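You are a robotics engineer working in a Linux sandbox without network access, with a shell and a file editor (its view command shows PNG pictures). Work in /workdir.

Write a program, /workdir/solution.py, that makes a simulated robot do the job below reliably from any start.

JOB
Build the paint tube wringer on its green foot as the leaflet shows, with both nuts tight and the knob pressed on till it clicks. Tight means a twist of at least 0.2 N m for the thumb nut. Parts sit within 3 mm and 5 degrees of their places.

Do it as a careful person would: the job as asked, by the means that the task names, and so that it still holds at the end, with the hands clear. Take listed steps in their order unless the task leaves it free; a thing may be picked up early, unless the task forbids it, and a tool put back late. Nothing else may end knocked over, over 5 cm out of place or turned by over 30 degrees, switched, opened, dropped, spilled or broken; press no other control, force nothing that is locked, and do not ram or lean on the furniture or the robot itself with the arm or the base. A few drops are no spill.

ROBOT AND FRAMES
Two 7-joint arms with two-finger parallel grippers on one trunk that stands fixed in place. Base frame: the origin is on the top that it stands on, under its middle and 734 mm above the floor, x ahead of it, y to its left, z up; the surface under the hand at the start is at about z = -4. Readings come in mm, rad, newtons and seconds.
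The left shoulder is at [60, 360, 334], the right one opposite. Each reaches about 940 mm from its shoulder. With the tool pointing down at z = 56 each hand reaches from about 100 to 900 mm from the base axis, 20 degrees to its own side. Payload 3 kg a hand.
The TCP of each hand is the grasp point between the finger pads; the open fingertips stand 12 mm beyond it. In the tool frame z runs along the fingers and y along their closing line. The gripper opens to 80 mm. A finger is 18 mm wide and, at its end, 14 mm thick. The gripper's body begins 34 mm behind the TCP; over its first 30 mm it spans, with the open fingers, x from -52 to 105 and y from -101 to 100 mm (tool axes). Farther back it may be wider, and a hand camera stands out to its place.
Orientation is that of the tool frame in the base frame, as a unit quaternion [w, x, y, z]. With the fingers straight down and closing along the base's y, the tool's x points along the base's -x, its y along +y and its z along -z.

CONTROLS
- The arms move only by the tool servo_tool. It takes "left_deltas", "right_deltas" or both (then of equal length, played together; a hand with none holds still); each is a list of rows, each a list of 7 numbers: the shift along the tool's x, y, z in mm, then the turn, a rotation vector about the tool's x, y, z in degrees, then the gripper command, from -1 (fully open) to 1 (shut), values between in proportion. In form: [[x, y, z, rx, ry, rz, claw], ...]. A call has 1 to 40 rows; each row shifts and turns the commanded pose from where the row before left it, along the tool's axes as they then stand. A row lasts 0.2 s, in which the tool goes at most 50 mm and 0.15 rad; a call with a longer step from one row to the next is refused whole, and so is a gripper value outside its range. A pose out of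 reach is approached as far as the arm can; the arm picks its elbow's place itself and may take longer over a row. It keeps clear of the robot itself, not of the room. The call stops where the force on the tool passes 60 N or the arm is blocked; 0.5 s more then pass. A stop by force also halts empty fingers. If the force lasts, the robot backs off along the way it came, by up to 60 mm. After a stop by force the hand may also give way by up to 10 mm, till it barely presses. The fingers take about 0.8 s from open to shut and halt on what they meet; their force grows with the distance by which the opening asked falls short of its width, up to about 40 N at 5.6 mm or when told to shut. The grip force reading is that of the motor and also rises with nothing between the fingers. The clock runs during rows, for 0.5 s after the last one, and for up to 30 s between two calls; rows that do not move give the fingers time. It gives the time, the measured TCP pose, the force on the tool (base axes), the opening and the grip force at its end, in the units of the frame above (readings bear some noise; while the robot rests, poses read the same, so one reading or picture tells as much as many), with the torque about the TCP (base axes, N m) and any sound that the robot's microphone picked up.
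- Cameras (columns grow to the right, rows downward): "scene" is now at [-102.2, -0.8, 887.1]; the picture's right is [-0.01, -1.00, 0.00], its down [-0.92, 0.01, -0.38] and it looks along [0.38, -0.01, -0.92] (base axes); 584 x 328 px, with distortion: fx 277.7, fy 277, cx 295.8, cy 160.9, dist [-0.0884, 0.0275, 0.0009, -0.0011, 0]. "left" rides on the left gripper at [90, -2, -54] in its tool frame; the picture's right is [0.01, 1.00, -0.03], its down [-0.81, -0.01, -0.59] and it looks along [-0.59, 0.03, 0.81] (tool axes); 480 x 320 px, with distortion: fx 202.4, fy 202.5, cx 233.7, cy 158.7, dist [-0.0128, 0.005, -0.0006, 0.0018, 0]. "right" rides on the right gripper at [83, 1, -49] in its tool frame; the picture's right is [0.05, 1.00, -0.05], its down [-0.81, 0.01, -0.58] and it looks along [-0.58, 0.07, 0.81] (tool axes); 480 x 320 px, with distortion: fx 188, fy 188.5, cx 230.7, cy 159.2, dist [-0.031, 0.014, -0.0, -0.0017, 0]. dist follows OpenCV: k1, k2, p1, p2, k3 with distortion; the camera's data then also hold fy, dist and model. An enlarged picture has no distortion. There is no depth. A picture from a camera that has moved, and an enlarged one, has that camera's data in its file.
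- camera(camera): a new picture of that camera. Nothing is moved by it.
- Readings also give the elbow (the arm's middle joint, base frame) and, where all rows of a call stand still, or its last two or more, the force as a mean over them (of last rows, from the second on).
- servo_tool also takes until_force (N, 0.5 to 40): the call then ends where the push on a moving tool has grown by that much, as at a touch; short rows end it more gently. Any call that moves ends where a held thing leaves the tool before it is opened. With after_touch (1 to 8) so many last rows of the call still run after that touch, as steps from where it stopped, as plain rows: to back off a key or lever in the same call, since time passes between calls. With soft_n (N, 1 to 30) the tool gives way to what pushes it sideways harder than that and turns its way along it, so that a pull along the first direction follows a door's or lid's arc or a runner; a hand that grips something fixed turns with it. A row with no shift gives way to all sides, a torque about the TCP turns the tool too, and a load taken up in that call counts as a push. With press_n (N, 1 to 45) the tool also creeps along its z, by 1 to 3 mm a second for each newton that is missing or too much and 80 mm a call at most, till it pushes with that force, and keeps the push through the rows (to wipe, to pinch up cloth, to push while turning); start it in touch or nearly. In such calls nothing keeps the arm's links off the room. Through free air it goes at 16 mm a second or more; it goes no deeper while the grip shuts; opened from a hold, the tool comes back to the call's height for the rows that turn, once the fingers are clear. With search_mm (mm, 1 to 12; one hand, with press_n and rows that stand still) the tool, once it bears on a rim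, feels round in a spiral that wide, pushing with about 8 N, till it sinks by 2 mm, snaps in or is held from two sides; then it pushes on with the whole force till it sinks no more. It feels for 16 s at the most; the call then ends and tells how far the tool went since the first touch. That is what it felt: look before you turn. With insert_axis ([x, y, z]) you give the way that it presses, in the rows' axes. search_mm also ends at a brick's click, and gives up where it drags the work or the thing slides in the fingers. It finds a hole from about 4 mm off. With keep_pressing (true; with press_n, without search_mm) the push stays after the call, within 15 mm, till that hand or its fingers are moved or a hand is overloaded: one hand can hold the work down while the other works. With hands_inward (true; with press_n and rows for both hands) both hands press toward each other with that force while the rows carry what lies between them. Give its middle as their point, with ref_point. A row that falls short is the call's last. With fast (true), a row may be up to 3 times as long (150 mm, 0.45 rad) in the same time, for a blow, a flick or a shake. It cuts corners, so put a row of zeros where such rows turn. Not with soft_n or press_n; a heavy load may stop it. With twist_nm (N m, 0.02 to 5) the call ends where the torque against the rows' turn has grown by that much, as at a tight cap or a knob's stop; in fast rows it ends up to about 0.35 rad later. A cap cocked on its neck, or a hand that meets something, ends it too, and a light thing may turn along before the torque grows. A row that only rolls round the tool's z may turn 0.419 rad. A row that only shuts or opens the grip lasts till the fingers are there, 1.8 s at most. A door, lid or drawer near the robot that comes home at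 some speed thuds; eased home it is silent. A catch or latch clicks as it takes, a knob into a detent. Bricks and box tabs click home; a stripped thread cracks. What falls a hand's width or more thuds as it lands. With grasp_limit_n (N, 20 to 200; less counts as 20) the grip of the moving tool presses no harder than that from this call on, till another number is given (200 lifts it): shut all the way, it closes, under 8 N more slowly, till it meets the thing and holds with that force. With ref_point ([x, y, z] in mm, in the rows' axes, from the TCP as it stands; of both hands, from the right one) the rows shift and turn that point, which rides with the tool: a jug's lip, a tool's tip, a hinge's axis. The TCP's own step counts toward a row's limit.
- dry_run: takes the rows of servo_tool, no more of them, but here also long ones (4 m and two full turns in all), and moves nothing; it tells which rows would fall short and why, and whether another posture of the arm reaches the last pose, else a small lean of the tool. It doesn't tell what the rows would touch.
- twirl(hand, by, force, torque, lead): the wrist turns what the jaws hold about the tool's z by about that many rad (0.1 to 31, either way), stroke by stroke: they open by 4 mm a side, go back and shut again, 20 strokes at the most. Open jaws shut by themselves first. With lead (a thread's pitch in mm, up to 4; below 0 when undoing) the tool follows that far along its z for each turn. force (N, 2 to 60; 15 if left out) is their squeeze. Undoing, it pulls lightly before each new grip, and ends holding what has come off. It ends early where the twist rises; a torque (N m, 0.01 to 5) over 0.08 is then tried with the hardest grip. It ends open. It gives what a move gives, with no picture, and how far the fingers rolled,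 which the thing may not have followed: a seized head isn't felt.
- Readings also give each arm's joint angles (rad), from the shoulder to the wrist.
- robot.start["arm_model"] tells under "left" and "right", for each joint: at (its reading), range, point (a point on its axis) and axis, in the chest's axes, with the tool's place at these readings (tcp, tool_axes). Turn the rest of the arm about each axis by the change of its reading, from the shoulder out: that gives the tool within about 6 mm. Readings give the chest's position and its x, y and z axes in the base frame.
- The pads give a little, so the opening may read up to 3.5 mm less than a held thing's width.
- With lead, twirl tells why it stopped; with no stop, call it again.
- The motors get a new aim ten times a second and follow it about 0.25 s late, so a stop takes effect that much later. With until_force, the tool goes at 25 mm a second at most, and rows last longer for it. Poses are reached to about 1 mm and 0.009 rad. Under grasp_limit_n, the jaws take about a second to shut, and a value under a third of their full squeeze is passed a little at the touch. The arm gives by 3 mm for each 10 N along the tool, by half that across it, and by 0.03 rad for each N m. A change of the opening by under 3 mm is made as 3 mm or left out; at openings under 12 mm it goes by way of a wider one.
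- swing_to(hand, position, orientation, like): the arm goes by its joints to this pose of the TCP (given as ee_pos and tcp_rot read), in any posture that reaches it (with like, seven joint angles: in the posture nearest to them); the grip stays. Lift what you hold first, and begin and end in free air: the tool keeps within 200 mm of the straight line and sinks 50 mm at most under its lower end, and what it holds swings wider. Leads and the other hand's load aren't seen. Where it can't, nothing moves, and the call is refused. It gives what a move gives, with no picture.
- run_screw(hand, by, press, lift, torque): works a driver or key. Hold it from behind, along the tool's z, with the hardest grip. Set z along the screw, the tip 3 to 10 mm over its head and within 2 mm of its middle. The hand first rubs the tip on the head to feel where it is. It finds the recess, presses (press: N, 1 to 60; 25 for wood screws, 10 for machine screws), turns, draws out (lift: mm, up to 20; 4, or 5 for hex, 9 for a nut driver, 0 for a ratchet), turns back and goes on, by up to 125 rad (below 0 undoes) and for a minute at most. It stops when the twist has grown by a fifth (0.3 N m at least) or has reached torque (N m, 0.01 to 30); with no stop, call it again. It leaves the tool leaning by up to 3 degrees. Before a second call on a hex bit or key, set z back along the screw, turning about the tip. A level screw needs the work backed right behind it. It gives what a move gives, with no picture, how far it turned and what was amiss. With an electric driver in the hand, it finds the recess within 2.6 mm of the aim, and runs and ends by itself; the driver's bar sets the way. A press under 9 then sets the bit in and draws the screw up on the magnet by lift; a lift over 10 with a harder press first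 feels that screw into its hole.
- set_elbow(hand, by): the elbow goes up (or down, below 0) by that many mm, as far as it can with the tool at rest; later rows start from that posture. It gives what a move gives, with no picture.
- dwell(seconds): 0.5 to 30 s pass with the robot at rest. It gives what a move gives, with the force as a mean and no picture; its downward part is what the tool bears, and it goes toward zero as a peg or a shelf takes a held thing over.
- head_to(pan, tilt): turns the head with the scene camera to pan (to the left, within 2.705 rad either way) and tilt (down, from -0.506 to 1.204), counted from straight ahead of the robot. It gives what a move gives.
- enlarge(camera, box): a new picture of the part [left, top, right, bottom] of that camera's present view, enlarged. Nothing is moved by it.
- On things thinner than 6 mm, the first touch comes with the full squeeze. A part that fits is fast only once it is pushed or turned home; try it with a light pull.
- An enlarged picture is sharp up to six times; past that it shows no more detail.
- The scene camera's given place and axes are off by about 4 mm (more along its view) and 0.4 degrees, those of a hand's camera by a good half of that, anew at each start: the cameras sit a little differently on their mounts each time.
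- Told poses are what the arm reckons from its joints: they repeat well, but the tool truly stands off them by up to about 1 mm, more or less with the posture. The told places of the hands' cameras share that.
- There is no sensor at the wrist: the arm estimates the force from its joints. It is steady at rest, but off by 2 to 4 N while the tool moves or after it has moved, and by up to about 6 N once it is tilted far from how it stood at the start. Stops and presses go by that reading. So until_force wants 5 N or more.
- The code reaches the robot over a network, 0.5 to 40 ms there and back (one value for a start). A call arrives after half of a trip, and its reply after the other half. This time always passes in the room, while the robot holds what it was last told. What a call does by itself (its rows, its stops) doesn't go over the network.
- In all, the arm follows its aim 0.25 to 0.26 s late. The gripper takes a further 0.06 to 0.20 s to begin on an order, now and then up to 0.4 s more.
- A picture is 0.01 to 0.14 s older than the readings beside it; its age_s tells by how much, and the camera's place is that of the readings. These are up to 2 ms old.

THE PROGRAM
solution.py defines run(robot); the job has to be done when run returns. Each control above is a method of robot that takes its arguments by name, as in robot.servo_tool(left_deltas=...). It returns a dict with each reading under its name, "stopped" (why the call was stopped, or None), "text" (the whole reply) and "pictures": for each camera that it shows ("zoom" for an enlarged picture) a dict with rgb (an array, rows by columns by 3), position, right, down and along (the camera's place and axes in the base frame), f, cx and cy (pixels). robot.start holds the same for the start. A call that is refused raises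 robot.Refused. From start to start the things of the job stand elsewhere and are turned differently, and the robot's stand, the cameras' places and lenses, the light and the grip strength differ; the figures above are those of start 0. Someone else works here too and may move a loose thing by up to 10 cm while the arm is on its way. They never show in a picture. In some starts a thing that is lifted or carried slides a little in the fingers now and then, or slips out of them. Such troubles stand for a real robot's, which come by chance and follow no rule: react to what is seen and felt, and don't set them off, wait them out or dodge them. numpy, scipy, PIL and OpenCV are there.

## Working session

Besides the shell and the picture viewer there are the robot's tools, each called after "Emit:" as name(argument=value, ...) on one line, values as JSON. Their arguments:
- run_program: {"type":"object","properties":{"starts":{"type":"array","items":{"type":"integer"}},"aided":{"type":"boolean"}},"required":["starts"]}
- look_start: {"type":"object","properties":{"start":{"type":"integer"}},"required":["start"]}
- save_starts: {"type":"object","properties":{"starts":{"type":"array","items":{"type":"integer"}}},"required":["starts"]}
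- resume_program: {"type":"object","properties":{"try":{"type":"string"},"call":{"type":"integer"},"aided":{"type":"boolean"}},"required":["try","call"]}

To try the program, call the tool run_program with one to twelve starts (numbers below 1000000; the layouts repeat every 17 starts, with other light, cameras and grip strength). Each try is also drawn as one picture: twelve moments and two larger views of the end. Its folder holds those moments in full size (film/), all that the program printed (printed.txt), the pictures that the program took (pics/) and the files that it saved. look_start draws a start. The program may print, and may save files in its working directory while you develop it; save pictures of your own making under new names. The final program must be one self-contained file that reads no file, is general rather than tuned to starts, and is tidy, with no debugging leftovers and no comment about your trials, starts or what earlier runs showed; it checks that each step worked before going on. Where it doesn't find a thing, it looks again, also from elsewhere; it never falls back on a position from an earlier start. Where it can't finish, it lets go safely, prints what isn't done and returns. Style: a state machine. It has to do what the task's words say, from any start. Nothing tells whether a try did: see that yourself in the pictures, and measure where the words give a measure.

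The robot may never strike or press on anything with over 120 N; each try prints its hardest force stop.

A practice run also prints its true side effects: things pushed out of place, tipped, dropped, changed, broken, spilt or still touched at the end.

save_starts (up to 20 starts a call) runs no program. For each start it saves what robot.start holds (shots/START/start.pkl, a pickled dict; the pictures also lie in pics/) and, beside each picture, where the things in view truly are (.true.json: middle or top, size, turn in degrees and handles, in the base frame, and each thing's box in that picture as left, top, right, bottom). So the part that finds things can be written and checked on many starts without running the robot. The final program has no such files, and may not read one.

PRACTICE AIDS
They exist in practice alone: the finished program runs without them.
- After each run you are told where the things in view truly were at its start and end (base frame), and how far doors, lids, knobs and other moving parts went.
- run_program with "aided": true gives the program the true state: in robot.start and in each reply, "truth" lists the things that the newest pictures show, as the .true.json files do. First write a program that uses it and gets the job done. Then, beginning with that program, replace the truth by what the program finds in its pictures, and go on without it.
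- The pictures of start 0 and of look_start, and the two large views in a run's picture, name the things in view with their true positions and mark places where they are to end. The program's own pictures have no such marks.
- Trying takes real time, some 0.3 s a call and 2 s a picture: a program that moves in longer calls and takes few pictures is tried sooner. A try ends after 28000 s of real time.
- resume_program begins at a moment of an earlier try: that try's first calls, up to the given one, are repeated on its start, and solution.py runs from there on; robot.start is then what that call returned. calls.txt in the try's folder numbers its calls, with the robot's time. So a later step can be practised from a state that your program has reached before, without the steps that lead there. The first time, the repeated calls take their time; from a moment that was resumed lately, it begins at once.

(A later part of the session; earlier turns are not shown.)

```bash
cd /workdir; cat src/f_robot.py src/g_room.py src/h_sight.py
```

```text
# ---------------------------------------------------------------------------------------- the robot

WIDE_OPEN = 80.0
THREAD_PITCH, NUT_TORQUE, LEAST_TORQUE = 1.0, 0.35, 0.25    # mm, N m, N m
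PARKED = np.array([-0.7, -0.8, 0, 2.5, 0, 1.44, -0.5])


def told_pose(picture):
    return frame(np.transpose([picture["right"], picture["down"], picture["along"]]), picture["position"])


class Camera:
    """Takes enlarged pictures. `error` leads from the camera's told pose to its true one."""

    def __init__(self, robot, name, picture):
        self.robot, self.name = robot, name
        self.told, self.error = told_pose(picture), np.eye(4)
        self.size = np.array(np.shape(picture["rgb"])[1::-1], float)
        self.lens = np.array([[picture["f"], 0, picture["cx"]],
                              [0, picture.get("fy", picture["f"]), picture["cy"]], [0, 0, 1]], float)
        self.distortion = np.array(picture.get("dist", np.zeros(5)), float)

    def pixels(self, points):
        local = apply(inverse(self.told @ self.error), points)
        local[:, 2] = np.maximum(local[:, 2], 0.4 * np.hypot(local[:, 0], local[:, 1]) + 1)
        return cv2.projectPoints(local, np.zeros(3), np.zeros(3), self.lens, self.distortion)[0][:, 0]

    def covers(self, point):
        pixel = self.pixels([point])[0]
        return bool(((pixel > 8) & (pixel < self.size - 8)).all())

    def look(self, points=None, margin=0.0):
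        """A view of the points with that margin round them, or of all that the camera sees."""
        middle, half = self.size / 2, self.size / 2
        if points is not None:
            around = np.reshape(points, (-1, 1, 3)) + margin * np.vstack([np.eye(3), -np.eye(3)]) @ self.told[:3, :3].T
            pixels = np.clip(self.pixels(around.reshape(-1, 3)), 0, self.size)
            half = half * max(1 / 6, *np.ptp(pixels, axis=0) / self.size)
            middle = np.clip((pixels.min(0) + pixels.max(0)) / 2, half, self.size - half)
        corners = np.clip([middle - half, middle + half], 0, self.size)
        picture = self.robot.enlarge(camera=self.name, box=corners.ravel().tolist())["pictures"]["zoom"]
        return View(picture, self.told @ self.error @ inverse(self.told) @ told_pose(picture))


class Hand:
    """One arm with its gripper and camera, and its latest readings."""

    def __init__(self, robot, name):
        start = robot.start
        self.robot, self.name, self.side = robot, name, 1 if name == "left" else -1
        chest = frame(np.transpose(start["chest axes"]), start["chest position"])
        self.arm = Arm(start["arm_model"][name], chest, self.side)
        self.camera = Camera(robot, name, start["pictures"][name])
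        self.mount = inverse(self.pose_in(start)) @ self.camera.told
        self.body = gripper_solids(self.mount)
        self.claw, self.parked = -1.0, PARKED
        self.handicap = 0.0     # the cost of working with this hand if its camera sees badly
        self.barred = []        # postures that the arm would not take
        self.clicked = False    # a click has been heard
        self.read(start)
        self.aim = self.pose

    def pose_in(self, reply):
        w, x, y, z = reply[f"{self.name}_tcp_rot"]
        return frame(Rotation.from_quat([x, y, z, w]).as_matrix(), reply[f"{self.name}_ee_pos"])

    def read(self, reply):
        self.pose = self.pose_in(reply)
        self.posture = np.array(reply[f"{self.name}_joint angles"], float)
        self.force = np.array(reply[f"{self.name}_wrist_force"], float)
        self.width = float(reply[f"{self.name}_width"])
        self.camera.told = self.pose @ self.mount
        self.clicked |= bool(re.search(r"^heard.*(snap|click)", reply.get("text", ""), re.MULTILINE))
        return reply

    def solids(self, posture):
        tool = self.arm.tool(posture[None])[0]
        return ([Ball(*ball) for ball in self.arm.balls(posture[None])[0]]
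                + [solid.moved(tool) for solid in finger_solids(self.width) + self.body])

    @functools.lru_cache(maxsize=None)
    def skin(self, width, spacing):
        """Points on the fingers and points on the rest of the gripper, in the tool frame."""
        return (np.vstack([solid.skin(0.7 * spacing) for solid in finger_solids(width)]),
                np.vstack([solid.skin(spacing) for solid in self.body]))

    def servo(self, rows, **options):
        rows = [[*map(float, row), self.claw] for row in rows]
        return self.read(self.robot.servo_tool(**{f"{self.name}_deltas": rows}, **options))

    def move(self, target, speed=100.0, **options):
        """Moves the tool straight to the target; tells whether it came there without a stop."""
        step = target[:3, 3] - self.aim[:3, 3]
        rotation = turn_between(self.aim, target) @ self.aim[:3, :3]
        count = math.ceil(5 * max(np.linalg.norm(step), 200 * np.linalg.norm(rotation)) / speed)
        count = min(max(count, 1), 40)
        reply = self.servo([[*step @ (self.aim @ turn(rotation * k / count))[:3, :3] / count,
                             *rotation / DEG / count] for k in range(count)], **options)
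        arrived = not reply["stopped"] and distance(self.pose, target) < 5
        held_back = not reply["stopped"] and np.linalg.norm(self.force) > 14
        self.aim = target if arrived or held_back else self.pose
        return arrived

    def swing(self, posture, pose=None, halvings=3):
        """Goes by the joints to the posture, in shorter steps if need be; tells whether it came there."""
        pose = self.arm.tool(posture[None])[0] if pose is None else pose
        x, y, z, w = Rotation.from_matrix(pose[:3, :3]).as_quat().tolist()
        try:
            reply = self.read(self.robot.swing_to(hand=self.name, position=pose[:3, 3].tolist(),
                                                  orientation=[w, x, y, z], like=posture.tolist()))
        except self.robot.Refused:
            print('   from', self.posture, 'to', posture, pose[:3, 3].round())  # DEV
            return (halvings > 0 and self.swing((self.posture + posture) / 2, None, halvings - 1)
                    and self.swing(posture, pose, halvings - 1))
        arrived = not reply["stopped"] and distance(self.pose, pose) < 5
        self.aim = pose if arrived else self.pose
        return arrived

    def feel_in(self, direction, force):
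        """Feels for the hole with what the hand holds, and pushes that on with that force."""
        self.servo(np.zeros((2, 6)), press_n=force, search_mm=3, insert_axis=(direction @ self.pose[:3, :3]).tolist())
        self.aim = self.pose

    def twirl(self, angle, squeeze):
        """Screws the nut between the jaws on, or off; tells why that stopped, if it did."""
        reply = self.read(self.robot.twirl(hand=self.name, by=angle, lead=math.copysign(THREAD_PITCH, angle),
                                           force=squeeze, torque=NUT_TORQUE))
        self.aim = self.pose
        print('   twirl', [l for l in reply['text'].split('\n') if 'roll' in l], self.width)  # DEV
        return reply["stopped"]

    def set_jaws(self, width, **options):
        self.claw = float(np.clip(1 - 2 * width / WIDE_OPEN, -1, 1))
        return self.servo(np.zeros((3, 6)), **options)

    def rest(self):
        return self.read(self.robot.dwell(seconds=0.5))

    def in_view(self):
        """The parts of the gripper that stand before its camera."""
        return [solid.moved(self.pose) for solid in finger_solids(self.width) + self.body[:1]]

    def look(self, points=None, margin=0.0):
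        return self.camera.look(points, margin).behind(self.in_view())

    def calibrate(self):
        """Finds the camera's error from where it sees the open fingers; tells whether that worked."""
        pads = pads_shape(WIDE_OPEN)
        views = [self.camera.look(apply(self.pose, (0, side * (WIDE_OPEN / 2 + 5), 3)), 22) for side in (-1, 1)]
        along = self.camera.told[:3, 2]
        seeds = [nudged(self.pose, depth * along) for depth in np.linspace(-9, 9, 7)]
        seeds = [seed for view in views for seed in slide(pads, seeds, view, 9, normal=along, count=7)]
        score, seen = best_fit(pads, seeds, views, doubts(3, 0.15), reach=2.0)
        print('   pads', round(score, 2), views[0].rgb.mean().round())  # DEV
        if score < 0.65:
            return False
        self.camera.error = inverse(self.mount) @ inverse(seen) @ self.camera.told @ self.camera.error
        self.body = gripper_solids(self.mount @ self.camera.error)
        self.skin.cache_clear()
        return True



# ---------------------------------------------------------------------------------------- the scene

class Thing:
    """The foot or a part, as last seen."""

    def __init__(self, kind, pose, scale, seat=None):
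        self.kind, self.pose, self.scale, self.seat = kind, pose, scale, seat
        self.shape, self.half = kind.shape.scaled(scale), scale * np.array(kind.half)
        self.radius = np.linalg.norm(self.shape.edges[:, :3], axis=1).max()
        self.support = 0.0          # how well the pictures bear it out
        self.way = None             # if it is stuck on the posts or the shaft, the way that it comes off
        self.failed_grasps = []     # hand and pose
        self.may_wait = False       # it is known that it can still be picked when its turn comes

    @property
    def place(self):
        return self.pose[:3, 3]

    def solids(self):
        return self.shape.at(self.pose)

    def corners(self):
        return np.vstack([solid.corners() for solid in self.solids()])

    def skin(self, pose, spacing):
        return np.vstack([solid.skin(spacing) for solid in self.shape.at(pose)])

    def bottom(self, pose):
        return self.skin(pose, 5)[:, 2].min()

    def turned_like(self, pose, like):
        """Of the poses that are as good as this one, the one that is turned most like the other."""
        return max((pose @ symmetry for symmetry in self.kind.symmetries),
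                   key=lambda twin: np.sum(twin[:3, :3] * like[:3, :3]))

    def is_near(self, pose, mm, degrees):
        """Whether it lies that near the pose; a round thing may be turned about its axis at will."""
        twin = self.turned_like(self.pose, pose)
        if self.kind.is_round:
            return distance(twin, pose) < mm and twin[:3, 2] @ pose[:3, 2] > math.cos(degrees * DEG)
        return distance(twin, pose) < mm and angle_between(twin, pose) < degrees * DEG


class Room:
    """All that is known to stand about the robot. Clutter is what is seen but not recognised, such as the boards."""

    def __init__(self, hands):
        self.hands, self.table, self.scale = hands, -4.0, 1.0
        self.foot, self.things, self.leaflet, self.clutter = None, [], [], []
        self.decoys = []            # what the head took for a part, but a hand did not
        self.stand = [rod(0, 0, 58, -20, 62, 20), box((-130, -33, 60), (82, 33, 118), 20),
                      Solid(shift(-50, 0, 340) @ turn(-12.3 * DEG * Y), (22, 22, 240), True, 15),
                      box((-200, -110, 560), (-20, 110, 1000))]
        for x, y, z in (hand.arm.shoulder for hand in hands):
            self.stand += [box((x - 160, y - 97, -20), (x + 97, y + 97, 1))]
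            self.stand += [rod(x, y, radius, 0, top, 27) for radius, top in ((73, 30), (67, 85), (61, z))]
            self.stand += [box((x - 155, y - side, 0), (x + 18, y + side, top), 27)
                           for side, top in ((95, 20), (87, 55), (80, 95))]

    def solids(self, *without):
        """Everything on the table but these things."""
        things = [thing for thing in [self.foot, *self.things] if thing and thing not in without]
        return self.stand + self.leaflet + [solid for thing in things for solid in thing.solids()]

    def blockers(self, eye, *without):
        """What may hide something from a camera at the eye."""
        arms = [solid for hand in self.hands if np.linalg.norm(hand.camera.told[:3, 3] - eye) > 50
                for solid in hand.solids(hand.posture)]
        return [solid for solid in self.solids(*without) + arms if solid.gap(eye) + solid.berth > 0]

    def grid(self, radius, step):
        """Points on the table, in front of the robot and within that radius of the foot."""
        ticks = np.arange(-radius, radius + 1, step)
        points = np.array([(x, y, 0) for x in ticks for y in ticks if math.hypot(x, y) <= radius])
        points = points + (*self.foot.place[:2], self.table)
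        return points[(points[:, 0] > -40) & (points[:, 0] < self.foot.place[0] + 380)]

    def levels(self, kind, place):
        """The heights on which such a part may rest at the place, the likeliest first."""
        on_foot = gaps(np.array([*place[:2], self.table]), self.foot.solids()) < 3
        return [self.foot.place[2]] * int(on_foot) + [self.table + level for level in kind.levels]

    def other(self, hand):
        return self.hands[hand is self.hands[0]]

    def loose(self, kind=None):
        return [thing for thing in self.things if not thing.seat and kind in (None, thing.kind)]

    def goal(self, seat):
        return self.foot.pose @ nudged(seat.pose, (self.scale - 1) * seat.pose[:3, 3])

    def way(self, seat):
        return self.foot.pose[:3, :3] @ seat.way

    def open_seats(self):
        taken = [thing.seat for thing in self.things]
        return [seat for seat in SEATS if seat not in taken]

    def needs(self, kind):
        return sum(seat.kind is kind for seat in self.open_seats())

    def missing(self):
        """The kinds of which too few are known."""
        return [seat.kind for seat in self.open_seats() if len(self.loose(seat.kind)) < self.needs(seat.kind)]

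    def with_moved(self, thing, pose):
        """The room as it would be with the thing at that pose, and the thing there."""
        room, moved = copy.copy(self), Thing(thing.kind, pose, thing.scale)
        room.things = [moved if other is thing else other for other in self.things]
        return room, moved

    def at_turn_of(self, thing):
        """The room as it will be at the thing's last seat, and that seat."""
        seats = self.open_seats()
        last = max(k for k, seat in enumerate(seats) if seat.kind is thing.kind)
        used = [seat.kind for seat in seats[:last]]
        later = copy.copy(self)
        later.things = [other for other in self.things if other is thing or other.seat or other.kind not in used]
        later.things += [Thing(seat.kind, self.goal(seat), self.scale, seat) for seat in seats[:last]]
        return later, seats[last]


# ---------------------------------------------------------------------------------------- finding things

LEAST_SUPPORT = 0.48    # for a thing where it is expected
FAIR_SUPPORT = 0.6      # for a new thing
GOOD_SUPPORT = 0.75     # past this, no other pose is tried


def disc(pixels):
    return cv2.getStructuringElement(cv2.MORPH_ELLIPSE, (int(pixels) | 1,) * 2)


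class Overview:
    """A wide view of the table, split up by colour. What is known is left out, but for the foot."""

    def __init__(self, room, view):
        self.room, self.view = room, view
        self.density = view.pixels_per_mm(view.on_level(view.size / 2, room.table))
        image = cv2.GaussianBlur(view.rgb.astype(np.float32), (0, 0), 1.0)
        image += 0.03 * image.mean()
        grey = image.mean(2)
        low, high = np.percentile(grey, (50, 85))
        image /= np.median(image[(grey >= low) & (grey <= high)], axis=0)
        red, blue, light = np.log(image[..., 0] / image[..., 1]), np.log(image[..., 2] / image[..., 1]), image.max(2)
        ground = ndimage.grey_closing(cv2.medianBlur(light[::4, ::4].copy(), 5), max(int(42 * self.density), 3))
        light /= np.maximum(cv2.resize(ground, light.shape[::-1]), 0.6)
        self.masks = {"brass": (blue < -0.42) & (red > -0.1) & (red < 0.5),
                      "red": (red > 0.42) & (blue > -0.4),
                      "blue": (red < -0.2) & (blue > 0.28),
                      "green": (red < -0.2) & (np.abs(blue) < 0.22),
                      "black": (light < 0.52) & (np.abs(red) < 0.15) & (blue - red > -0.1),
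                      "any": (np.log(light) / 0.42) ** 2 + (red / 0.17) ** 2 + (blue / 0.3) ** 2 > 1}
        self.grid = np.stack(np.meshgrid(*(np.arange(1, size, 3) for size in view.size)), -1)
        self.floor = view.on_level(self.grid.reshape(-1, 2), room.table)
        self.unknown = np.ones(len(self.floor), bool)
        self.leave_out(room.blockers(view.eye, room.foot))

    def leave_out(self, solids):
        self.unknown &= in_sight(self.view.eye, self.floor, self.view.behind(solids).blockers, 4.0)

    def keep_within(self, place, radius):
        self.unknown &= np.linalg.norm(self.floor[:, :2] - place[:2], axis=1) < radius

    def unknown_mask(self):
        return cv2.resize(np.uint8(self.unknown).reshape(self.grid.shape[:2]), self.view.size.tolist())

    def patches(self, colour, thinnest, smallest, largest):
        """The pixels of each patch of that colour with an area (mm²) in that range, the largest first."""
        mask = cv2.morphologyEx(self.masks[colour] & self.unknown_mask(), cv2.MORPH_CLOSE, disc(4 * self.density + 1))
        mask = cv2.morphologyEx(mask, cv2.MORPH_OPEN, disc(thinnest * self.density))
        count, labels = cv2.connectedComponents(mask)
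        found = []
        for pixels in (np.argwhere(labels == label)[:, ::-1] for label in range(1, count)):
            area = len(pixels) / self.view.pixels_per_mm(self.view.on_level(pixels.mean(0), self.room.table)) ** 2
            if smallest < area < largest:
                found.append(pixels)
        return sorted(found, key=len, reverse=True)

    def leads(self, kind):
        """Places where such a part may lie. Bare steel has no colour of its own, so its edges have to tell."""
        view, part = self.view, Thing(kind, np.eye(4), self.room.scale)
        level = self.room.table + kind.levels[0] + 12
        if kind.colour in self.masks:
            patches = self.patches(kind.colour, 4, 0.12 * part.radius ** 2 + 50, 4.5 * part.radius ** 2 + 2500)
            return [view.on_level(pixels.mean(0), level) for pixels in patches]
        step = max(1, round(1.5 * self.density))
        charts = view.nearness(step) * self.unknown_mask()[::step, ::step]
        charts -= 0.5 * charts.mean(0)
        middle = view.on_level(view.size / 2, level)
        scores = np.zeros(charts.shape[1:], np.float32)
        for pose in resting_poses(part, kind.ups[0], view, middle, level - 12):
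            points, tangents = part.shape.outline(apply(inverse(pose), view.eye))
            pixels, ahead = (view.project(apply(pose, points + k * tangents)) - view.project(middle) for k in (0, 1))
            directions = np.round(np.arctan2(*(ahead - pixels).T[::-1]) * 8 / math.pi + 4).astype(int) % 8
            total = sum(np.roll(charts[direction], (-row, -column), (0, 1))
                        for direction, (column, row) in zip(directions, np.round(pixels / step).astype(int)))
            scores = np.maximum(scores, total / len(points))
        scores *= self.unknown_mask()[::step, ::step]
        peaks = np.argwhere((scores == ndimage.maximum_filter(scores, 21)) & (scores > 0.2))
        peaks = sorted(peaks, key=lambda peak: -scores[tuple(peak)])[:3]
        return [view.on_level(step * peak[::-1], level) for peak in peaks]

    def clutter(self):
        """Low boxes round the larger patches that differ from the table."""
        for pixels in self.patches("any", 12, 900, 60000):
            (x, y), size, degrees = cv2.minAreaRect(np.float32(self.view.on_level(pixels, self.room.table + 7)[:, :2]))
            yield Solid(shift(x, y, self.room.table) @ turn(degrees * DEG * Z), (size[0] / 2, size[1] / 2, 8))


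def resting_poses(thing, up, view, place, level):
    """The thing with that side up on that level, turned every way, where the view shows the place."""
    kind = thing.kind
    tipped = turn(np.cross(up, Z) * math.pi / 2 if up[2] == 0 else X * math.pi * (up[2] < 0))
    base = shift(*view.on_level(view.project(place), level - thing.bottom(tipped)))
    repeats = sum(np.allclose(symmetry[:3, :3] @ up, up) for symmetry in kind.symmetries)
    angles = np.linspace(0, 2 * math.pi / repeats, math.ceil(1.6 * thing.radius / repeats), endpoint=False)
    return [base @ turn(angle * Z) @ tipped for angle in angles]


def match(thing, view, seed_groups, reach, doubt):
    """The best sighting of the thing, starting from the best seeds of each group."""
    seeds = [seed for group in seed_groups for seed in slide(thing.shape, group, view, reach, count=4)]
    return best_fit(thing.shape, seeds, [view], doubt, unseen=0.3)


def recognise(thing, view, place, reach, levels):
    """The best sighting of the thing near the place, on whichever face, or else leaning on something."""
    found = []
    for up in thing.kind.ups:
        groups = [resting_poses(thing, up, view, place, level) for level in levels]
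        score, pose = match(thing, view, groups, reach, doubts((4, 4, 3), (1, 1, 4)))
        found.append((score - 0.04 * bool(found), pose))
    if 0.3 < best_of(found)[0] < GOOD_SUPPORT:
        tilts = DEG * np.array(list(itertools.product(range(-21, 22, 7), range(-21, 22, 7), (-7, 0, 7))))
        groups = [[nudged(pose, 4 * Z, tilt) for tilt in tilts] for _, pose in found]
        score, pose = match(thing, view, groups, 8, doubts(4, 5))
        found.append((score - 0.1, pose))
    return best_of(found)


def relocate(room, thing, look):
    """Measures a loose thing near where it was seen; gives the view, or None if it isn't there."""
    view = look(thing.corners(), 16)
    view = view.behind(room.blockers(view.eye, thing))
    seeds = [[nudged(thing.pose, rise * Z, angle * DEG * Z) for angle in range(-12, 13, 3)] for rise in (-5, 0, 5)]
    score, pose = match(thing, view, seeds, 14, doubts(5, (2, 2, 4)))
    if score < GOOD_SUPPORT:
        other_score, other_pose = recognise(thing, view, thing.place, 20, room.levels(thing.kind, thing.place))
        score, pose = best_of([(score, pose), (other_score - 0.06, other_pose)])
    note('part', Thing(thing.kind, pose, thing.scale), [view], score, thing.pose)  # DEV
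    if score < LEAST_SUPPORT:
        return None
    thing.pose, thing.support = thing.turned_like(pose, thing.pose), score
    return view


def locate_held(thing, tool, view):
    """The best sighting of a held thing, which may have slid or turned between the pads."""
    doubt = doubts((1.5, 0.5, 1.5), (1, 4, 1), axes=tool)
    best = best_fit(thing.shape, [thing.pose], [view], doubt)
    pads = tool @ shift(z=PAD_MIDDLE)
    for step in (2.0, 5.0):
        if best[0] < GOOD_SUPPORT:
            angles = [angle for angle in step * np.arange(-9, 10) / thing.radius if abs(angle) < 0.2 * step]
            seeds = [pads @ shift(step * x, 0, step * z) @ turn(angle * Y) @ inverse(pads) @ thing.pose
                     for x in range(-3, 4) for z in range(-3, 4) for angle in angles]
            seeds = slide(thing.shape, seeds, view, step / 2, normal=view.pose[:3, 2], count=10)
            score, pose = best_fit(thing.shape, seeds, [view], doubt, reach=2.0)
            best = best_of([best, (score - 0.04 - 0.02 * step, pose)])
    return best


def scan(room, look, overview):
    """Adds the parts that the overview shows to the room. `look` takes the enlarged views."""
    kinds = list(dict.fromkeys(seat.kind for seat in room.open_seats()))
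    for colour in ("blue", "red", "brass", "black", "green", "steel"):
        alike = [kind for kind in kinds if kind.colour == colour]
        if colour == FOOT.colour:
            overview.leave_out(room.foot.solids())
        if not alike or (colour == "steel" and alike[0] not in room.missing()):
            continue
        for place in overview.leads(alike[0]):
            guesses = [Thing(kind, shift(*place), room.scale) for kind in alike]
            radius = max(guess.radius for guess in guesses)
            view = look(place, 1.3 * radius + 10)
            view = view.behind(room.blockers(view.eye), place, 2 * radius)
            for guess in guesses:
                levels = room.levels(guess.kind, place)[:1 if view.eye[2] > 500 else None]
                guess.support, guess.pose = recognise(guess, view, place, 6 + 0.4 * radius, levels)
            best = max(guesses, key=lambda guess: guess.support)
            note('scan_'+colour, best, [view], [guess.support for guess in guesses])  # DEV
            if best.support > FAIR_SUPPORT and all(gaps(best.place, thing.solids()) > 3 for thing in room.things):
                room.things.append(best)
                overview.leave_out(best.solids())
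    for kind in kinds:
        for thing in sorted(room.loose(kind), key=lambda thing: -thing.support)[room.needs(kind):]:
            if thing.support < GOOD_SUPPORT:
                room.things.remove(thing)


def find_foot(room, look, overview):
    """The foot, if the overview shows it."""
    for pixels in overview.patches("green", 6, 2500, 40000)[:4]:
        place = overview.view.on_level(pixels.mean(0), room.table + 12)
        view = look(place + 40 * Z, 125)
        view = view.behind(room.blockers(view.eye))
        found = []
        for scale in (0.92, 0.96, 1.0, 1.04, 1.08):
            foot = Thing(FOOT, shift(*place), scale)
            seeds = resting_poses(foot, Z, view, place, room.table)
            for seed in slide(foot.shape, [seed for seed in seeds if seed[0, 0] > 0], view, 55, count=2, grain=1.2):
                pose, growth = fit(foot.shape, seed, [view], doubts((5, 5, 0), (0, 0, 3), 0.03), 5.0)
                found.append((support(foot.shape.scaled(growth), pose, [view]), pose, scale * growth))
        score, pose, scale = best_of(found)
        note('foot', Thing(FOOT, pose, scale), [view], [score, scale])  # DEV
        if score > LEAST_SUPPORT:
            return Thing(FOOT, pose, scale)
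    return None


def find_leaflet(room, look):
    """The solids of the leaflet that stands behind the foot; none if it isn't seen."""
    guess = shift(room.foot.place[0] + 190, room.foot.place[1], room.table)
    view = look(apply(guess, [(-110, -350, 0), (-110, 350, 0), (260, 0, 290)]))
    view = view.behind(room.blockers(view.eye))
    seeds = [guess @ turn(angle * DEG * Z) @ turn(-60 * DEG * Y) for angle in range(-18, 19, 3)]
    found = []
    for shape in (LEAFLET.scaled(scale) for scale in np.arange(0.88, 1.13, 0.04)):
        for seed in slide(shape, seeds, view, 160, count=2, grain=3.0):
            pose, growth = fit(shape, seed, [view], doubts((15, 15, 3), (0.5, 0.5, 3), 0.03), 12.0)
            found.append((support(shape.scaled(growth), pose, [view], 3.0), shape.scaled(growth), pose))
    score, shape, pose = best_of(found)
    print('   leaflet', round(score, 2), ps(pose), shape.solids[0].half)  # DEV
    return [Solid(solid.pose, solid.half, berth=5) for solid in shape.at(pose) if score > LEAST_SUPPORT]
```

```bash
cd /workdir; cat src/b_parts.py src/c_vision.py src/zz_dev.py
```

```text
# ---------------------------------------------------------------------------------------- the kit
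# Sizes are those of a kit of scale 1; the scale of the kit at hand is measured.
# The foot's frame lies on its top face, with x away from the label.

POST_X, POST_Y, POST_RADIUS, POST_TOP, STUD_TOP = 15.0, 51.5, 4.0, 88.0, 104.0
FOOT_HALF = (57.0, 64.5, 6.0)
HOLE_RADIUS, GROOVE_RADIUS, SHAFT_RADIUS = 4.6, 5.4, 5.0


def foot_shape():
    x, y, z = FOOT_HALF
    shape = Shape([box((-x, -y, -2 * z), (x, y, 0))], 3.0)
    shape.rectangle(-x, x, -y, y, -0.3)
    shape.rectangle(-x, x, -y, y, -2 * z)
    shape.rectangle(-52, -36, -35, 35, 0.7)
    for ahead, left in itertools.product((-1, 1), repeat=2):
        shape.arc((ahead * 46, left * 53.5, 3), 4.1)
        x, y = ahead * POST_X, left * POST_Y
        shape.solids.append(rod(x, y, POST_RADIUS, 0, POST_TOP - 2))
        shape.lathe(x, y, (8, POST_RADIUS), (POST_TOP - 2, POST_RADIUS))
        if ahead == left:
            shape.lathe(x, y, (POST_TOP - 2, POST_RADIUS), (POST_TOP, 2.5))
            shape.arc((x, y, POST_TOP), 2.5)
        else:
            shape.solids.append(rod(x, y, 3, POST_TOP - 3, STUD_TOP - 1.5))
            shape.lathe(x, y, (POST_TOP, 3), (STUD_TOP - 1.5, 3), (STUD_TOP, 2))
            shape.arc((x, y, STUD_TOP), 2)
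    return shape


def block_shape(z, groove_above, groove_below):
    x, y, r = 22.85, 6.85, GROOVE_RADIUS
    shape = Shape([box((-x, -y, -z), (-r, y, z)), box((r, -y, -z), (x, y, z)),
                   box((-x, -y, r * groove_below - z), (x, y, z - r * groove_above))], 2.0)
    for side, grooved in ((1, groove_above), (-1, groove_below)):
        for start, end in ((-x, -r), (r, x)) if grooved else ((-x, x),):
            shape.rectangle(start, end, -y, y, side * z)
        for face in (-1, 1):
            shape.arc((face * POST_X, 0, side * z), HOLE_RADIUS)
            shape.line((side * x, face * y, -z), (side * x, face * y, z))
            if grooved:
                shape.arc((0, face * y, side * z), r, X, -side * Z, 0, math.pi)
    return shape


def plate_shape():
    shape = Shape([box((-23.85, -61.85, -3.85), (23.85, 61.85, 3.85))], 3.0)
    for z in (-3.85, 3.85):
        shape.rectangle(-23.85, 23.85, -61.85, 61.85, z)
        for x, y in itertools.product((-POST_X, POST_X), (-POST_Y, POST_Y)):
            shape.arc((x, y, z), HOLE_RADIUS)
    return shape


def roller_shape(rim, *ends):
    """Each end is the shaft's length and chamfer. The body's flanks count for less, as each flute looks like one."""
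    shape = Shape([rod(0, 0, 13.7, -42.5, 42.5), rod(0, 0, rim, -43.5, 43.5)], 2.5, clarity=0.75)
    shape.lathe(0, 0, (-42.5, 14.25), (42.5, 14.25), weight=0.7)
    for side, (tip, cut) in zip((-1, 1), ends):
        shape.solids.append(rod(0, 0, SHAFT_RADIUS, 0, side * (tip - cut)))
        shape.lathe(0, 0, (side * 43.5, SHAFT_RADIUS), (side * (tip - cut), SHAFT_RADIUS), weight=1.5)
        for z, radius in ((43.5, rim), (43.5, SHAFT_RADIUS), (tip, SHAFT_RADIUS - cut)):
            shape.arc((0, 0, side * z), radius)
        shape.arc((0, 0, side * 42.5), 13.75, seen_from=-side * Z)
    return shape


def nut_shape():
    shape = Shape([rod(0, 0, 13.05, -3, 7), rod(0, 0, 7.5, -7, 0)], 2.0)
    for z in (-3, 7):
        shape.line(*[(13.5 * math.cos(a), 13.5 * math.sin(a), z) for a in np.arange(15, 376, 30) * DEG])
    for z, radius in ((7, 3.35), (-7, 3.35), (-7, 7.5)):
        shape.arc((0, 0, z), radius)
    return shape


def knob_shape():
    shape = Shape([rod(0, 0, 19.3, -15, 5), rod(0, 0, 11.65, 0, 15)], 2.0, clarity=0.75)
    shape.lathe(0, 0, (-13.5, 20.65), (5.1, 20.65), (9, 11.65), (15, 11.65))
    for z, radius in ((15, 11.65), (15, 5.0), (9, 11.65), (5.1, 20.4), (-14.7, 19.3)):
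        shape.arc((0, 0, z), radius)
    return shape


def leaflet_shape():
    """The sheet with its ruled panels; x runs up the sheet from the middle of its lower edge."""
    shape = Shape([box((0, -210, -60), (298, 210, 0))], 9.0)
    shape.rectangle(0, 298, -210, 210, 0)
    for x in (4, 91, 178.5, 266.5):
        shape.line((x, -201.5, 0), (x, 201.5, 0))
    for y, start, end in ((201.5, 4, 266), (100.7, 4, 266), (0, 91, 266), (-50.4, 4, 91), (-100.7, 91, 266),
                          (-201.5, 4, 266)):
        shape.line((start, y, 0), (end, y, 0))
    return shape


def pads_shape(width):
    """The finger pads, in the tool frame."""
    shape = Shape([], 0.8)
    for side in (-1, 1):
        for line in (((8.76, 9.28, -5.2), (8.76, 9.28, 7)), ((7.8, 8.31, -5.91), (-7.8, 8.31, -5.91)),
                     ((-8.76, 8, -5.91), (-8.76, -0.2, -5.91), (-3, -0.2, -5.91)), ((7, 0.5, 10.64), (7, 7, 10.64))):
            shape.line(*[(x, side * (width / 2 + y), z) for x, y, z in line])
    return shape


def finger_solids(width):
    """The fingers, in the tool frame."""
    pieces = ((8.8, 0, 14, -6, 11.7), (10, 8, 21, -16, -6), (10.5, 12, 26, -34, -16))
    return [box((-x, side * (width / 2 + inner), back), (x, side * (width / 2 + outer), front))
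            for side in (-1, 1) for x, inner, outer, back, front in pieces]


def gripper_solids(camera):
    """The gripper's body, its side box and cable, the wrist, and the camera on its stalk, in the tool frame."""
    return [box((-21, -102, -60), (21, 102, -34)), box((-26, -102, -105), (26, 102, -60)),
            box((-52, -16, -80), (-20, 16, -44)), box((-15, -98, -130), (15, 98, -105)), rod(0, 0, 47, -170, -105),
            Solid(shift(55, 0, -84) @ turn(-25 * DEG * Y), (38, 9, 8)),
            box((-16, -16, -34), (16, 16, -1)).moved(camera)]


@dataclass(eq=False)
class Kind:
    """A kind of part."""
    name: str
    colour: str
    shape: Shape
    half: tuple                 # half sizes of the body that is gripped
    symmetries: list            # turns that leave it looking and working the same
    ups: tuple                  # its own directions that may point up at rest, the usual one first
    is_round: bool = False
    grip_z: float = 0.0         # where along its own z the pads take it
    grip_depth: float = 99.0    # the middle of the pads stays within this of its top
    levels: tuple = (0, 9)      # heights over the table at which it is looked for, the usual one first


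def turns(count, flips=False):
    about_z = [turn(Z * 2 * math.pi * k / count) for k in range(count)]
    return about_z + [pose @ turn(X * math.pi) for pose in about_z if flips]


LEAFLET = leaflet_shape()
FOOT = Kind("foot", "green", foot_shape(), FOOT_HALF, turns(1), (Z,))
SADDLE = Kind("brass saddle", "brass", block_shape(14.85, True, False), (23, 7, 15), turns(2), (Z, Y, -Z, X),
              grip_depth=4)
SPACER = Kind("spacer block", "black", block_shape(14.85, True, True), (23, 7, 15), turns(2, True), (Z, Y, X),
              grip_depth=4)
TOP_BLOCK = Kind("top block", "red", block_shape(9.85, False, True), (23, 7, 10), turns(2), (Z, Y, -Z, X),
                 grip_depth=6)
DRIVE_ROLLER = Kind("drive roller", "blue", roller_shape(12.8, (60, 0), (84, 1.5)), (13.7, 13.7, 43), turns(24), (X,),
                    True, grip_depth=12.5, levels=(8, 0))
TOP_ROLLER = Kind("top roller", "steel", roller_shape(12.4, (60, 1), (60, 1)), (13.7, 13.7, 43), turns(24, True), (X,),
                  True, grip_depth=12.5, levels=(8, 0))
PLATE = Kind("bridge plate", "green", plate_shape(), (24, 62, 4), turns(2, True), (Z,), levels=(18, 8, 0))
NUT = Kind("thumb nut", "brass", nut_shape(), (13.2, 13.2, 7), turns(12), (Z, -Z, X), True)
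KNOB = Kind("knob", "black", knob_shape(), (20.3, 20.3, 15), turns(24), (X, Z, -Z), True, grip_z=-5, levels=(9, 0))


@dataclass(eq=False)
class Seat:
    """Where a part belongs, in the foot's frame."""
    name: str
    kind: Kind
    pose: np.ndarray
    travel: float               # from where the part first meets the posts or the shaft
    may_slide: float = 0.0      # the posts guide it well enough to be let go this far above its place
    way: tuple = (0, 0, 1)      # the side from which it comes


def leaflet_seats():
    """The seats in the order of the leaflet's steps."""
    sides = (("right", -1), ("left", 1))
    to_right = turn(X * math.pi / 2)

    def blocks(kind, bottom):
        return [Seat(f"{name} {kind.name}", kind, shift(0, side * POST_Y, bottom + kind.half[2]),
                     STUD_TOP - bottom, POST_TOP - bottom - 15) for name, side in sides]

    def roller(kind, height):
        return Seat(kind.name, kind, shift(z=height) @ to_right, STUD_TOP - height + SHAFT_RADIUS)

    nuts = [Seat(f"{name} {NUT.name}", NUT, shift(-side * POST_X, side * POST_Y, 95), STUD_TOP - POST_TOP)
            for name, side in sides]
    return [*blocks(SADDLE, 0), roller(DRIVE_ROLLER, 30), *blocks(SPACER, 30), roller(TOP_ROLLER, 60),
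            *blocks(TOP_BLOCK, 60), Seat(PLATE.name, PLATE, shift(z=84), STUD_TOP - 80), *nuts,
            Seat(KNOB.name, KNOB, shift(0, -79.3, 30) @ inverse(to_right), 21, way=(0, -1, 0))]


SEATS = leaflet_seats()

# ---------------------------------------------------------------------------------------- edge fitting

class View:
    """A picture without distortion, its camera's pose, and the solids known to stand before it."""

    def __init__(self, picture, pose):
        self.rgb, self.pose, self.blockers = np.asarray(picture["rgb"]), pose, []
        self.f, self.centre = picture["f"], np.array([picture["cx"], picture["cy"]])
        self.eye = pose[:3, 3]
        self.size = np.array(self.rgb.shape[1::-1])
        smooth = cv2.GaussianBlur(self.rgb.astype(np.float32), (0, 0), 0.8)
        self.slopes = [cv2.Scharr(smooth, -1, *order, scale=1 / 32) for order in ((1, 0), (0, 1))]
        grain = float(np.median(np.linalg.norm(self.slopes[0][::3, ::3], axis=2)))
        self.faint = 2.5 * grain + 0.02 * cv2.blur(smooth.mean(2), (9, 9))
        self.charts = {}

    def project(self, points):
        local = (points - self.eye) @ self.pose[:3, :3]
        depth = np.maximum(local[..., 2:], 1.0)
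        return self.f * local[..., :2] / depth + self.centre

    def rays(self, pixels):
        flat = (np.asarray(pixels, float) - self.centre) / self.f
        return unit(flat @ self.pose[:3, :2].T + self.pose[:3, 2])

    def on_level(self, pixels, height):
        rays = self.rays(pixels)
        return self.eye + rays * (height - self.eye[2]) / np.minimum(rays[..., 2:], -1e-3)

    def pixels_per_mm(self, point):
        return self.f / max((point - self.eye) @ self.pose[:3, 2], 1.0)

    def behind(self, solids, place=None, radius=0.0):
        """The same view with these solids before it too, as far as they may hide anything near the place."""
        if place is None:
            ray = self.rays(self.size / 2)
            spread = math.acos(min(ray @ self.rays((0, 0)), ray @ self.rays(self.size)))
        else:
            ray, spread = unit(place - self.eye), math.asin(min(radius / np.linalg.norm(place - self.eye), 1))
        result = copy.copy(self)
        result.blockers = list(self.blockers)
        for solid in solids:
            line = solid.pose[:3, 3] - self.eye
            share = np.linalg.norm(solid.half) / np.linalg.norm(line)
            if share >= 1 or unit(line) @ ray > math.cos(spread + math.asin(share)):
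                result.blockers.append(solid)
        return result

    def shows(self, points, grow=0.5):
        pixels = self.project(points)
        return ((pixels > 3) & (pixels < self.size - 4)).all(1) & in_sight(self.eye, points, self.blockers, grow)

    def trace(self, shape, pose):
        """The visible edge points of the shape, with their pixels and their normals in the picture."""
        points, tangents = shape.outline(apply(inverse(pose), self.eye))
        points, tangents = apply(pose, points), tangents @ pose[:3, :3].T
        shown = self.shows(points)
        points, tangents = points[shown], tangents[shown]
        pixels = self.project(points)
        along = unit(self.project(points + 0.1 * tangents) - pixels)
        return points, pixels, along[:, ::-1] * (1, -1)

    def edges_across(self, pixels, normals, reach):
        """Offsets and strengths (0 to 1) of the picture's edges that cross each normal."""
        offsets = np.arange(-reach - 1, reach + 2, dtype=float)
        spots = (pixels[:, None] + offsets[:, None] * normals[:, None]).astype(np.float32)
        gx, gy, faint = [cv2.remap(image, spots, None, cv2.INTER_LINEAR, borderMode=cv2.BORDER_REPLICATE)
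                         for image in (*self.slopes, self.faint)]
        across = np.linalg.norm(gx * normals[:, None, :1] + gy * normals[:, None, 1:], axis=2)
        aligned = across ** 2 / ((gx ** 2 + gy ** 2).sum(2) + 1e-6)
        before, here, after = across[:, :-2], across[:, 1:-1], across[:, 2:]
        strength = (across ** 2 / (across ** 2 + faint ** 2 + 1e-6)) ** 2 * np.clip((aligned - 0.7) / 0.2, 0, 1)
        fine = np.clip(0.5 * (after - before) / (2 * here - before - after + 1e-6), -0.5, 0.5)
        return offsets[1:-1] + fine, strength[:, 1:-1] * ((here >= before) & (here > after))

    def nearness(self, step):
        """For eight directions, on a grid of that step, how near an edge across that direction is."""
        if step not in self.charts:
            gx, gy = self.slopes
            xx, xy, yy = (gx * gx).sum(2), (gx * gy).sum(2), (gy * gy).sum(2)
            angle, slope = 0.5 * np.arctan2(2 * xy, xx - yy), np.sqrt(xx + yy) / (self.faint + 1e-3)
            vector = [np.clip(100 * slope * wave(angle), -2e4, 2e4).astype(np.int16) for wave in (np.cos, np.sin)]
            ridge = cv2.Canny(*vector, 70, 110, L2gradient=True) > 0
            layers = []
            for direction in np.arange(8) * math.pi / 8:
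                aligned = ridge & (np.abs(np.cos(angle - direction)) > math.cos(22 * DEG))
                away = [cv2.distanceTransform(np.uint8(~edges), cv2.DIST_L2, 3)[::step, ::step]
                        for edges in (aligned, aligned & (slope > 3))]
                layers.append(np.exp(-0.5 * (np.minimum(away, 99) / (1.5 * step)) ** 2).mean(0))
            self.charts[step] = np.array(layers)
        return self.charts[step]

    def sensitivity(self, points, pixels, normals):
        """By how many pixels each point moves along its normal for 1 mm along each base axis."""
        depth = (points - self.eye) @ self.pose[:3, 2]
        local = np.column_stack([self.f * normals, -((pixels - self.centre) * normals).sum(1)])
        return local @ self.pose[:3, :3].T / depth[:, None]


def support(shape, pose, views, slack=0.25, unseen=0.0):
    """The share of the shape's edges that the pictures bear out, with edges along and across it counting alike.

    Edges that are out of sight count as missing, with the weight `unseen`.
    """
    found, due = np.zeros((2, 2)), np.eye(2)
    for view in views:
        _, pixels, normals = view.trace(shape, pose)
        hidden = len(shape.outline(apply(inverse(pose), view.eye))[0]) - len(pixels)
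        due += normals.T @ normals + np.eye(2) * max(unseen * hidden, 25 - len(pixels)) / 2
        if len(pixels):
            near = max(0.9, slack * view.pixels_per_mm(pose[:3, 3]))
            offsets, strength = view.edges_across(pixels, normals, math.ceil(near))
            found += normals.T * np.minimum(2 * (strength * (np.abs(offsets) < near)).max(1), 1) @ normals
    return float(np.trace(np.linalg.solve(due, found)) / 2 / shape.clarity)


def slide(shape, poses, view, reach, normal=Z, count=4, grain=0.5):
    """Slides each pose by up to `reach` mm, square to the normal, to match the picture; gives the best."""
    density = view.pixels_per_mm(poses[0][:3, 3])
    step = max(1, round(grain * density))
    span = min(math.ceil(reach * density / step), 70)
    charts = np.pad(view.nearness(step), ((0, 0), (span, span + 1), (span, span + 1)))
    windows = np.lib.stride_tricks.sliding_window_view(charts, (2 * span + 1,) * 2, (1, 2))
    found = []
    for pose in poses:
        _, pixels, normals = view.trace(shape, pose)
        column, row = np.round(pixels / step).astype(int).T
        direction = np.round(np.arctan2(normals[:, 1], normals[:, 0]) * 8 / math.pi).astype(int) % 8
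        scores = windows[direction, row, column].sum(0) / max(len(pixels), 30)
        best = np.array(np.unravel_index(scores.argmax(), scores.shape))[::-1]
        ray = view.rays(view.project(pose[:3, 3]) + step * (best - span))
        middle = view.eye + ray * ((pose[:3, 3] - view.eye) @ normal) / (ray @ normal)
        found.append((scores.max(), nudged(pose, middle - pose[:3, 3]) if len(pixels) else pose))
    return [pose for _, pose in sorted(found, key=lambda pair: -pair[0])[:count]]


def fit(shape, pose, views, doubt, reach=3.0):
    """Draws the shape onto the pictures' edges from within `reach` mm; gives its pose and its growth.

    `doubt` has as columns the ways in which the pose may be off, each as shift (3), turn (3), growth (1).
    """
    state, first, growth = np.zeros(doubt.shape[1]), pose, 1.0
    for span in (reach, reach / 2, reach / 4, 0.0):
        rows, offsets, strengths, spans = [], [], [], []
        pixel_spans = [max(3, round(span * view.pixels_per_mm(pose[:3, 3]))) for view in views]
        for view, pixel_span in zip(views, pixel_spans):
            points, pixels, normals = view.trace(shape.scaled(growth), pose)
            if len(points):
                pull, arm = view.sensitivity(points, pixels, normals), points - pose[:3, 3]
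                rows.append(np.column_stack([pull, np.cross(arm, pull), (arm * pull).sum(1)]) @ doubt)
                offset, strength = view.edges_across(pixels, normals, min(max(pixel_spans), 80))
                offsets.append(offset)
                strengths.append(strength)
                spans.append(np.full(len(points), pixel_span))
        if not rows:
            break
        rows, offsets, strengths, spans = map(np.concatenate, (rows, offsets, strengths, spans))
        offsets = offsets + (rows @ state)[:, None]
        for share in np.geomspace(0.5, 0.17, 8):
            width = share * spans
            weights = strengths * np.exp(-0.5 * ((offsets - (rows @ state)[:, None]) / width[:, None]) ** 2)
            total = weights.sum(1)
            wanted = (weights * offsets).sum(1) / (total + 1e-9)
            weighted = rows.T * (total / (total + 0.2) / (2.5 * width) ** 2)
            state = np.linalg.solve(weighted @ rows + np.eye(len(state)), weighted @ wanted)
        change = doubt @ state
        pose, growth = nudged(first, change[:3], change[3:6]), 1 + change[6]
    return pose, growth


def best_of(sightings):
    """The sighting with the most support. A sighting is a support and a pose."""
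    return max(sightings, key=lambda sighting: sighting[0])


def best_fit(shape, seeds, views, doubt, reach=3.0, unseen=0.0):
    """The best sighting among the fits from these seeds."""
    poses = [fit(shape, seed, views, doubt, reach)[0] for seed in seeds]
    return best_of((support(shape, pose, views, unseen=unseen), pose) for pose in poses)


def nearer_and_farther(pose, view):
    return [nudged(pose, step * unit(pose[:3, 3] - view.eye)) for step in (0, -2, 2, -4, 4, -7, 7)]


def doubts(step, degrees, growth=0.0, axes=np.eye(4)):
    """The `doubt` of a fit, from shifts along and turns about the axes of a pose."""
    result = np.zeros((7, 7))
    result[:3, :3] = axes[:3, :3] * step
    result[3:6, 3:6] = axes[:3, :3] * np.multiply(degrees, DEG)
    result[6, 6] = growth
    return result



import sys,time,pickle,os; sys.path.insert(0,'/workdir')
np.set_printoptions(precision=2,suppress=True,linewidth=200)
ps=lambda P:'%s %s'%(P[:3,3].round(1),Rotation.from_matrix(P[:3,:3]).as_rotvec(degrees=True).round(1))
COUNT=[0,0]
OUT=['.',True]
def note(tag,thing,views,extra=None,old=None):
    COUNT[0]+=1; pose=thing.pose
    if old is not None: old=thing.turned_like(old,pose)
    if OUT[1]: print('   %03d %s %s'%(COUNT[0],tag,thing.kind.name),ps(pose) if old is None else 'd %s %s'%((pose[:3,3]-old[:3,3]).round(1),(turn_between(old,pose)/DEG).round(1)),'sup',*['%.2f/%d'%(support(thing.shape,pose,[v]),len(v.trace(thing.shape,pose)[0])) for v in views],'' if extra is None else np.round(extra,3),flush=True)
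    if OUT[0]=='.': pickle.dump(dict(tag=tag,kind=[k for k,v in globals().items() if v is thing.kind][0],pose=pose,scale=thing.scale,old=old,extra=extra,views=[dict(png=cv2.imencode('.png',v.rgb)[1],f=v.f,cx=v.centre[0],cy=v.centre[1],pose=v.pose,blockers=[(isinstance(b,Ball),b.pose,b.half,b.is_round) for b in v.blockers]) for v in views]),open('n%03d.pkl'%COUNT[0],'wb'))
    for i,v in enumerate(views):
        im=np.uint8(np.clip(v.rgb[...,::-1]*max(1,110/v.rgb.mean()),0,255)).copy()
        for u in v.trace(thing.shape,pose)[1]: cv2.circle(im,tuple(np.round(u*8).astype(int).tolist()),4,(0,255,0),-1,cv2.LINE_AA,3)
        cv2.imwrite(OUT[0]+'/d%03d_%s%d.jpg'%(COUNT[0],tag,i),im)
class Proxy:
    def __init__(s,r): s.__dict__['r']=r
    def __getattr__(s,n):
        a=getattr(s.r,n)
        if n in('start','Refused'): return a
        def f(**k):
            COUNT[1]+=1
            try: r=a(**k)
            except s.r.Refused as e: print('   REFUSED',n,e); raise
            s.__dict__['last']=r
            if r.get('stopped'): print('   STOP',n,r['stopped'])
            for l in r['text'].split('\n'):
                if 'sound' in l or 'heard' in l: print('   ',l)
            return r
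        return f
def save(job,state):
    class P(pickle.Pickler):
        def persistent_id(s,o):
            if isinstance(o,Proxy): return 'robot'
            if isinstance(o,Seat): return 'SEATS[%d]'%SEATS.index(o)
            if isinstance(o,Kind): return [k for k,v in globals().items() if v is o][0]
            if getattr(o,'__qualname__','').startswith('Planner.'): return o.__qualname__
            if isinstance(o,type) and globals().get(o.__name__) is o: return o.__name__
    P(open('job%04d.pkl'%COUNT[1],'wb')).dump((job,state.__name__))
def restore(path,robot):
    class U(pickle.Unpickler):
        def persistent_load(s,k): return robot if k=='robot' else eval(k)
    job,name=U(open(path,'rb')).load(); return job,getattr(job,name)
def trace(job,state):
    n=state.__name__
    print('[%d %.0fs] %s'%(COUNT[1],time.time()-T0,n),*([job.seat.name if job.seat else 'ASIDE '+job.thing.kind.name,job.thing.place.round(),job.plan.hand.name,'cost %.1f lean %.0f'%(job.plan.cost,lean_of(job.plan.reach.pose)/DEG)] if n=='approach' else []),flush=True)
    if n in('choose','align','tighten','survey','recover','check'):
        v=job.first_view; job.first_view=None; save(job,state); job.first_view=v
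T0=time.time()
def run(robot):
    rb=Proxy(robot)
    if 'RESUME' in globals():
        job,state=restore(RESUME,rb); COUNT[1]=int(RESUME[-8:-4])
    else: job=Job(rb); state=job.prepare
    try: job.run(state)
    except Exception:
        import traceback; traceback.print_exc(file=sys.stdout); LOG.append('CRASH '+traceback.format_exc()[-500:])
    open('log.txt','w').write(''.join(BUF)); _print('%.0fs %d calls;'%(time.time()-T0,COUNT[1]),' | '.join('%s x%d'%(g[0],len(g)) if len(g)>1 else g[0] for g in (list(g) for _,g in itertools.groupby(LOG,lambda l:l.split('] ')[-1])))[-900:])
import builtins,io
_print=builtins.print; BUF=[]; LOG=[]
def print(*a,**k):
    if __name__=='devsol': return _print(*a,**k)
    f=io.StringIO(); _print(*a,file=f); t=f.getvalue(); BUF.append(t); open('log.txt','a').write(t)
    if t.startswith(('Hitch','Not done','The wr')) or 'ASIDE' in t: LOG.append('[%d] '%COUNT[1]+t.strip().replace('Hitch: ',''))
```

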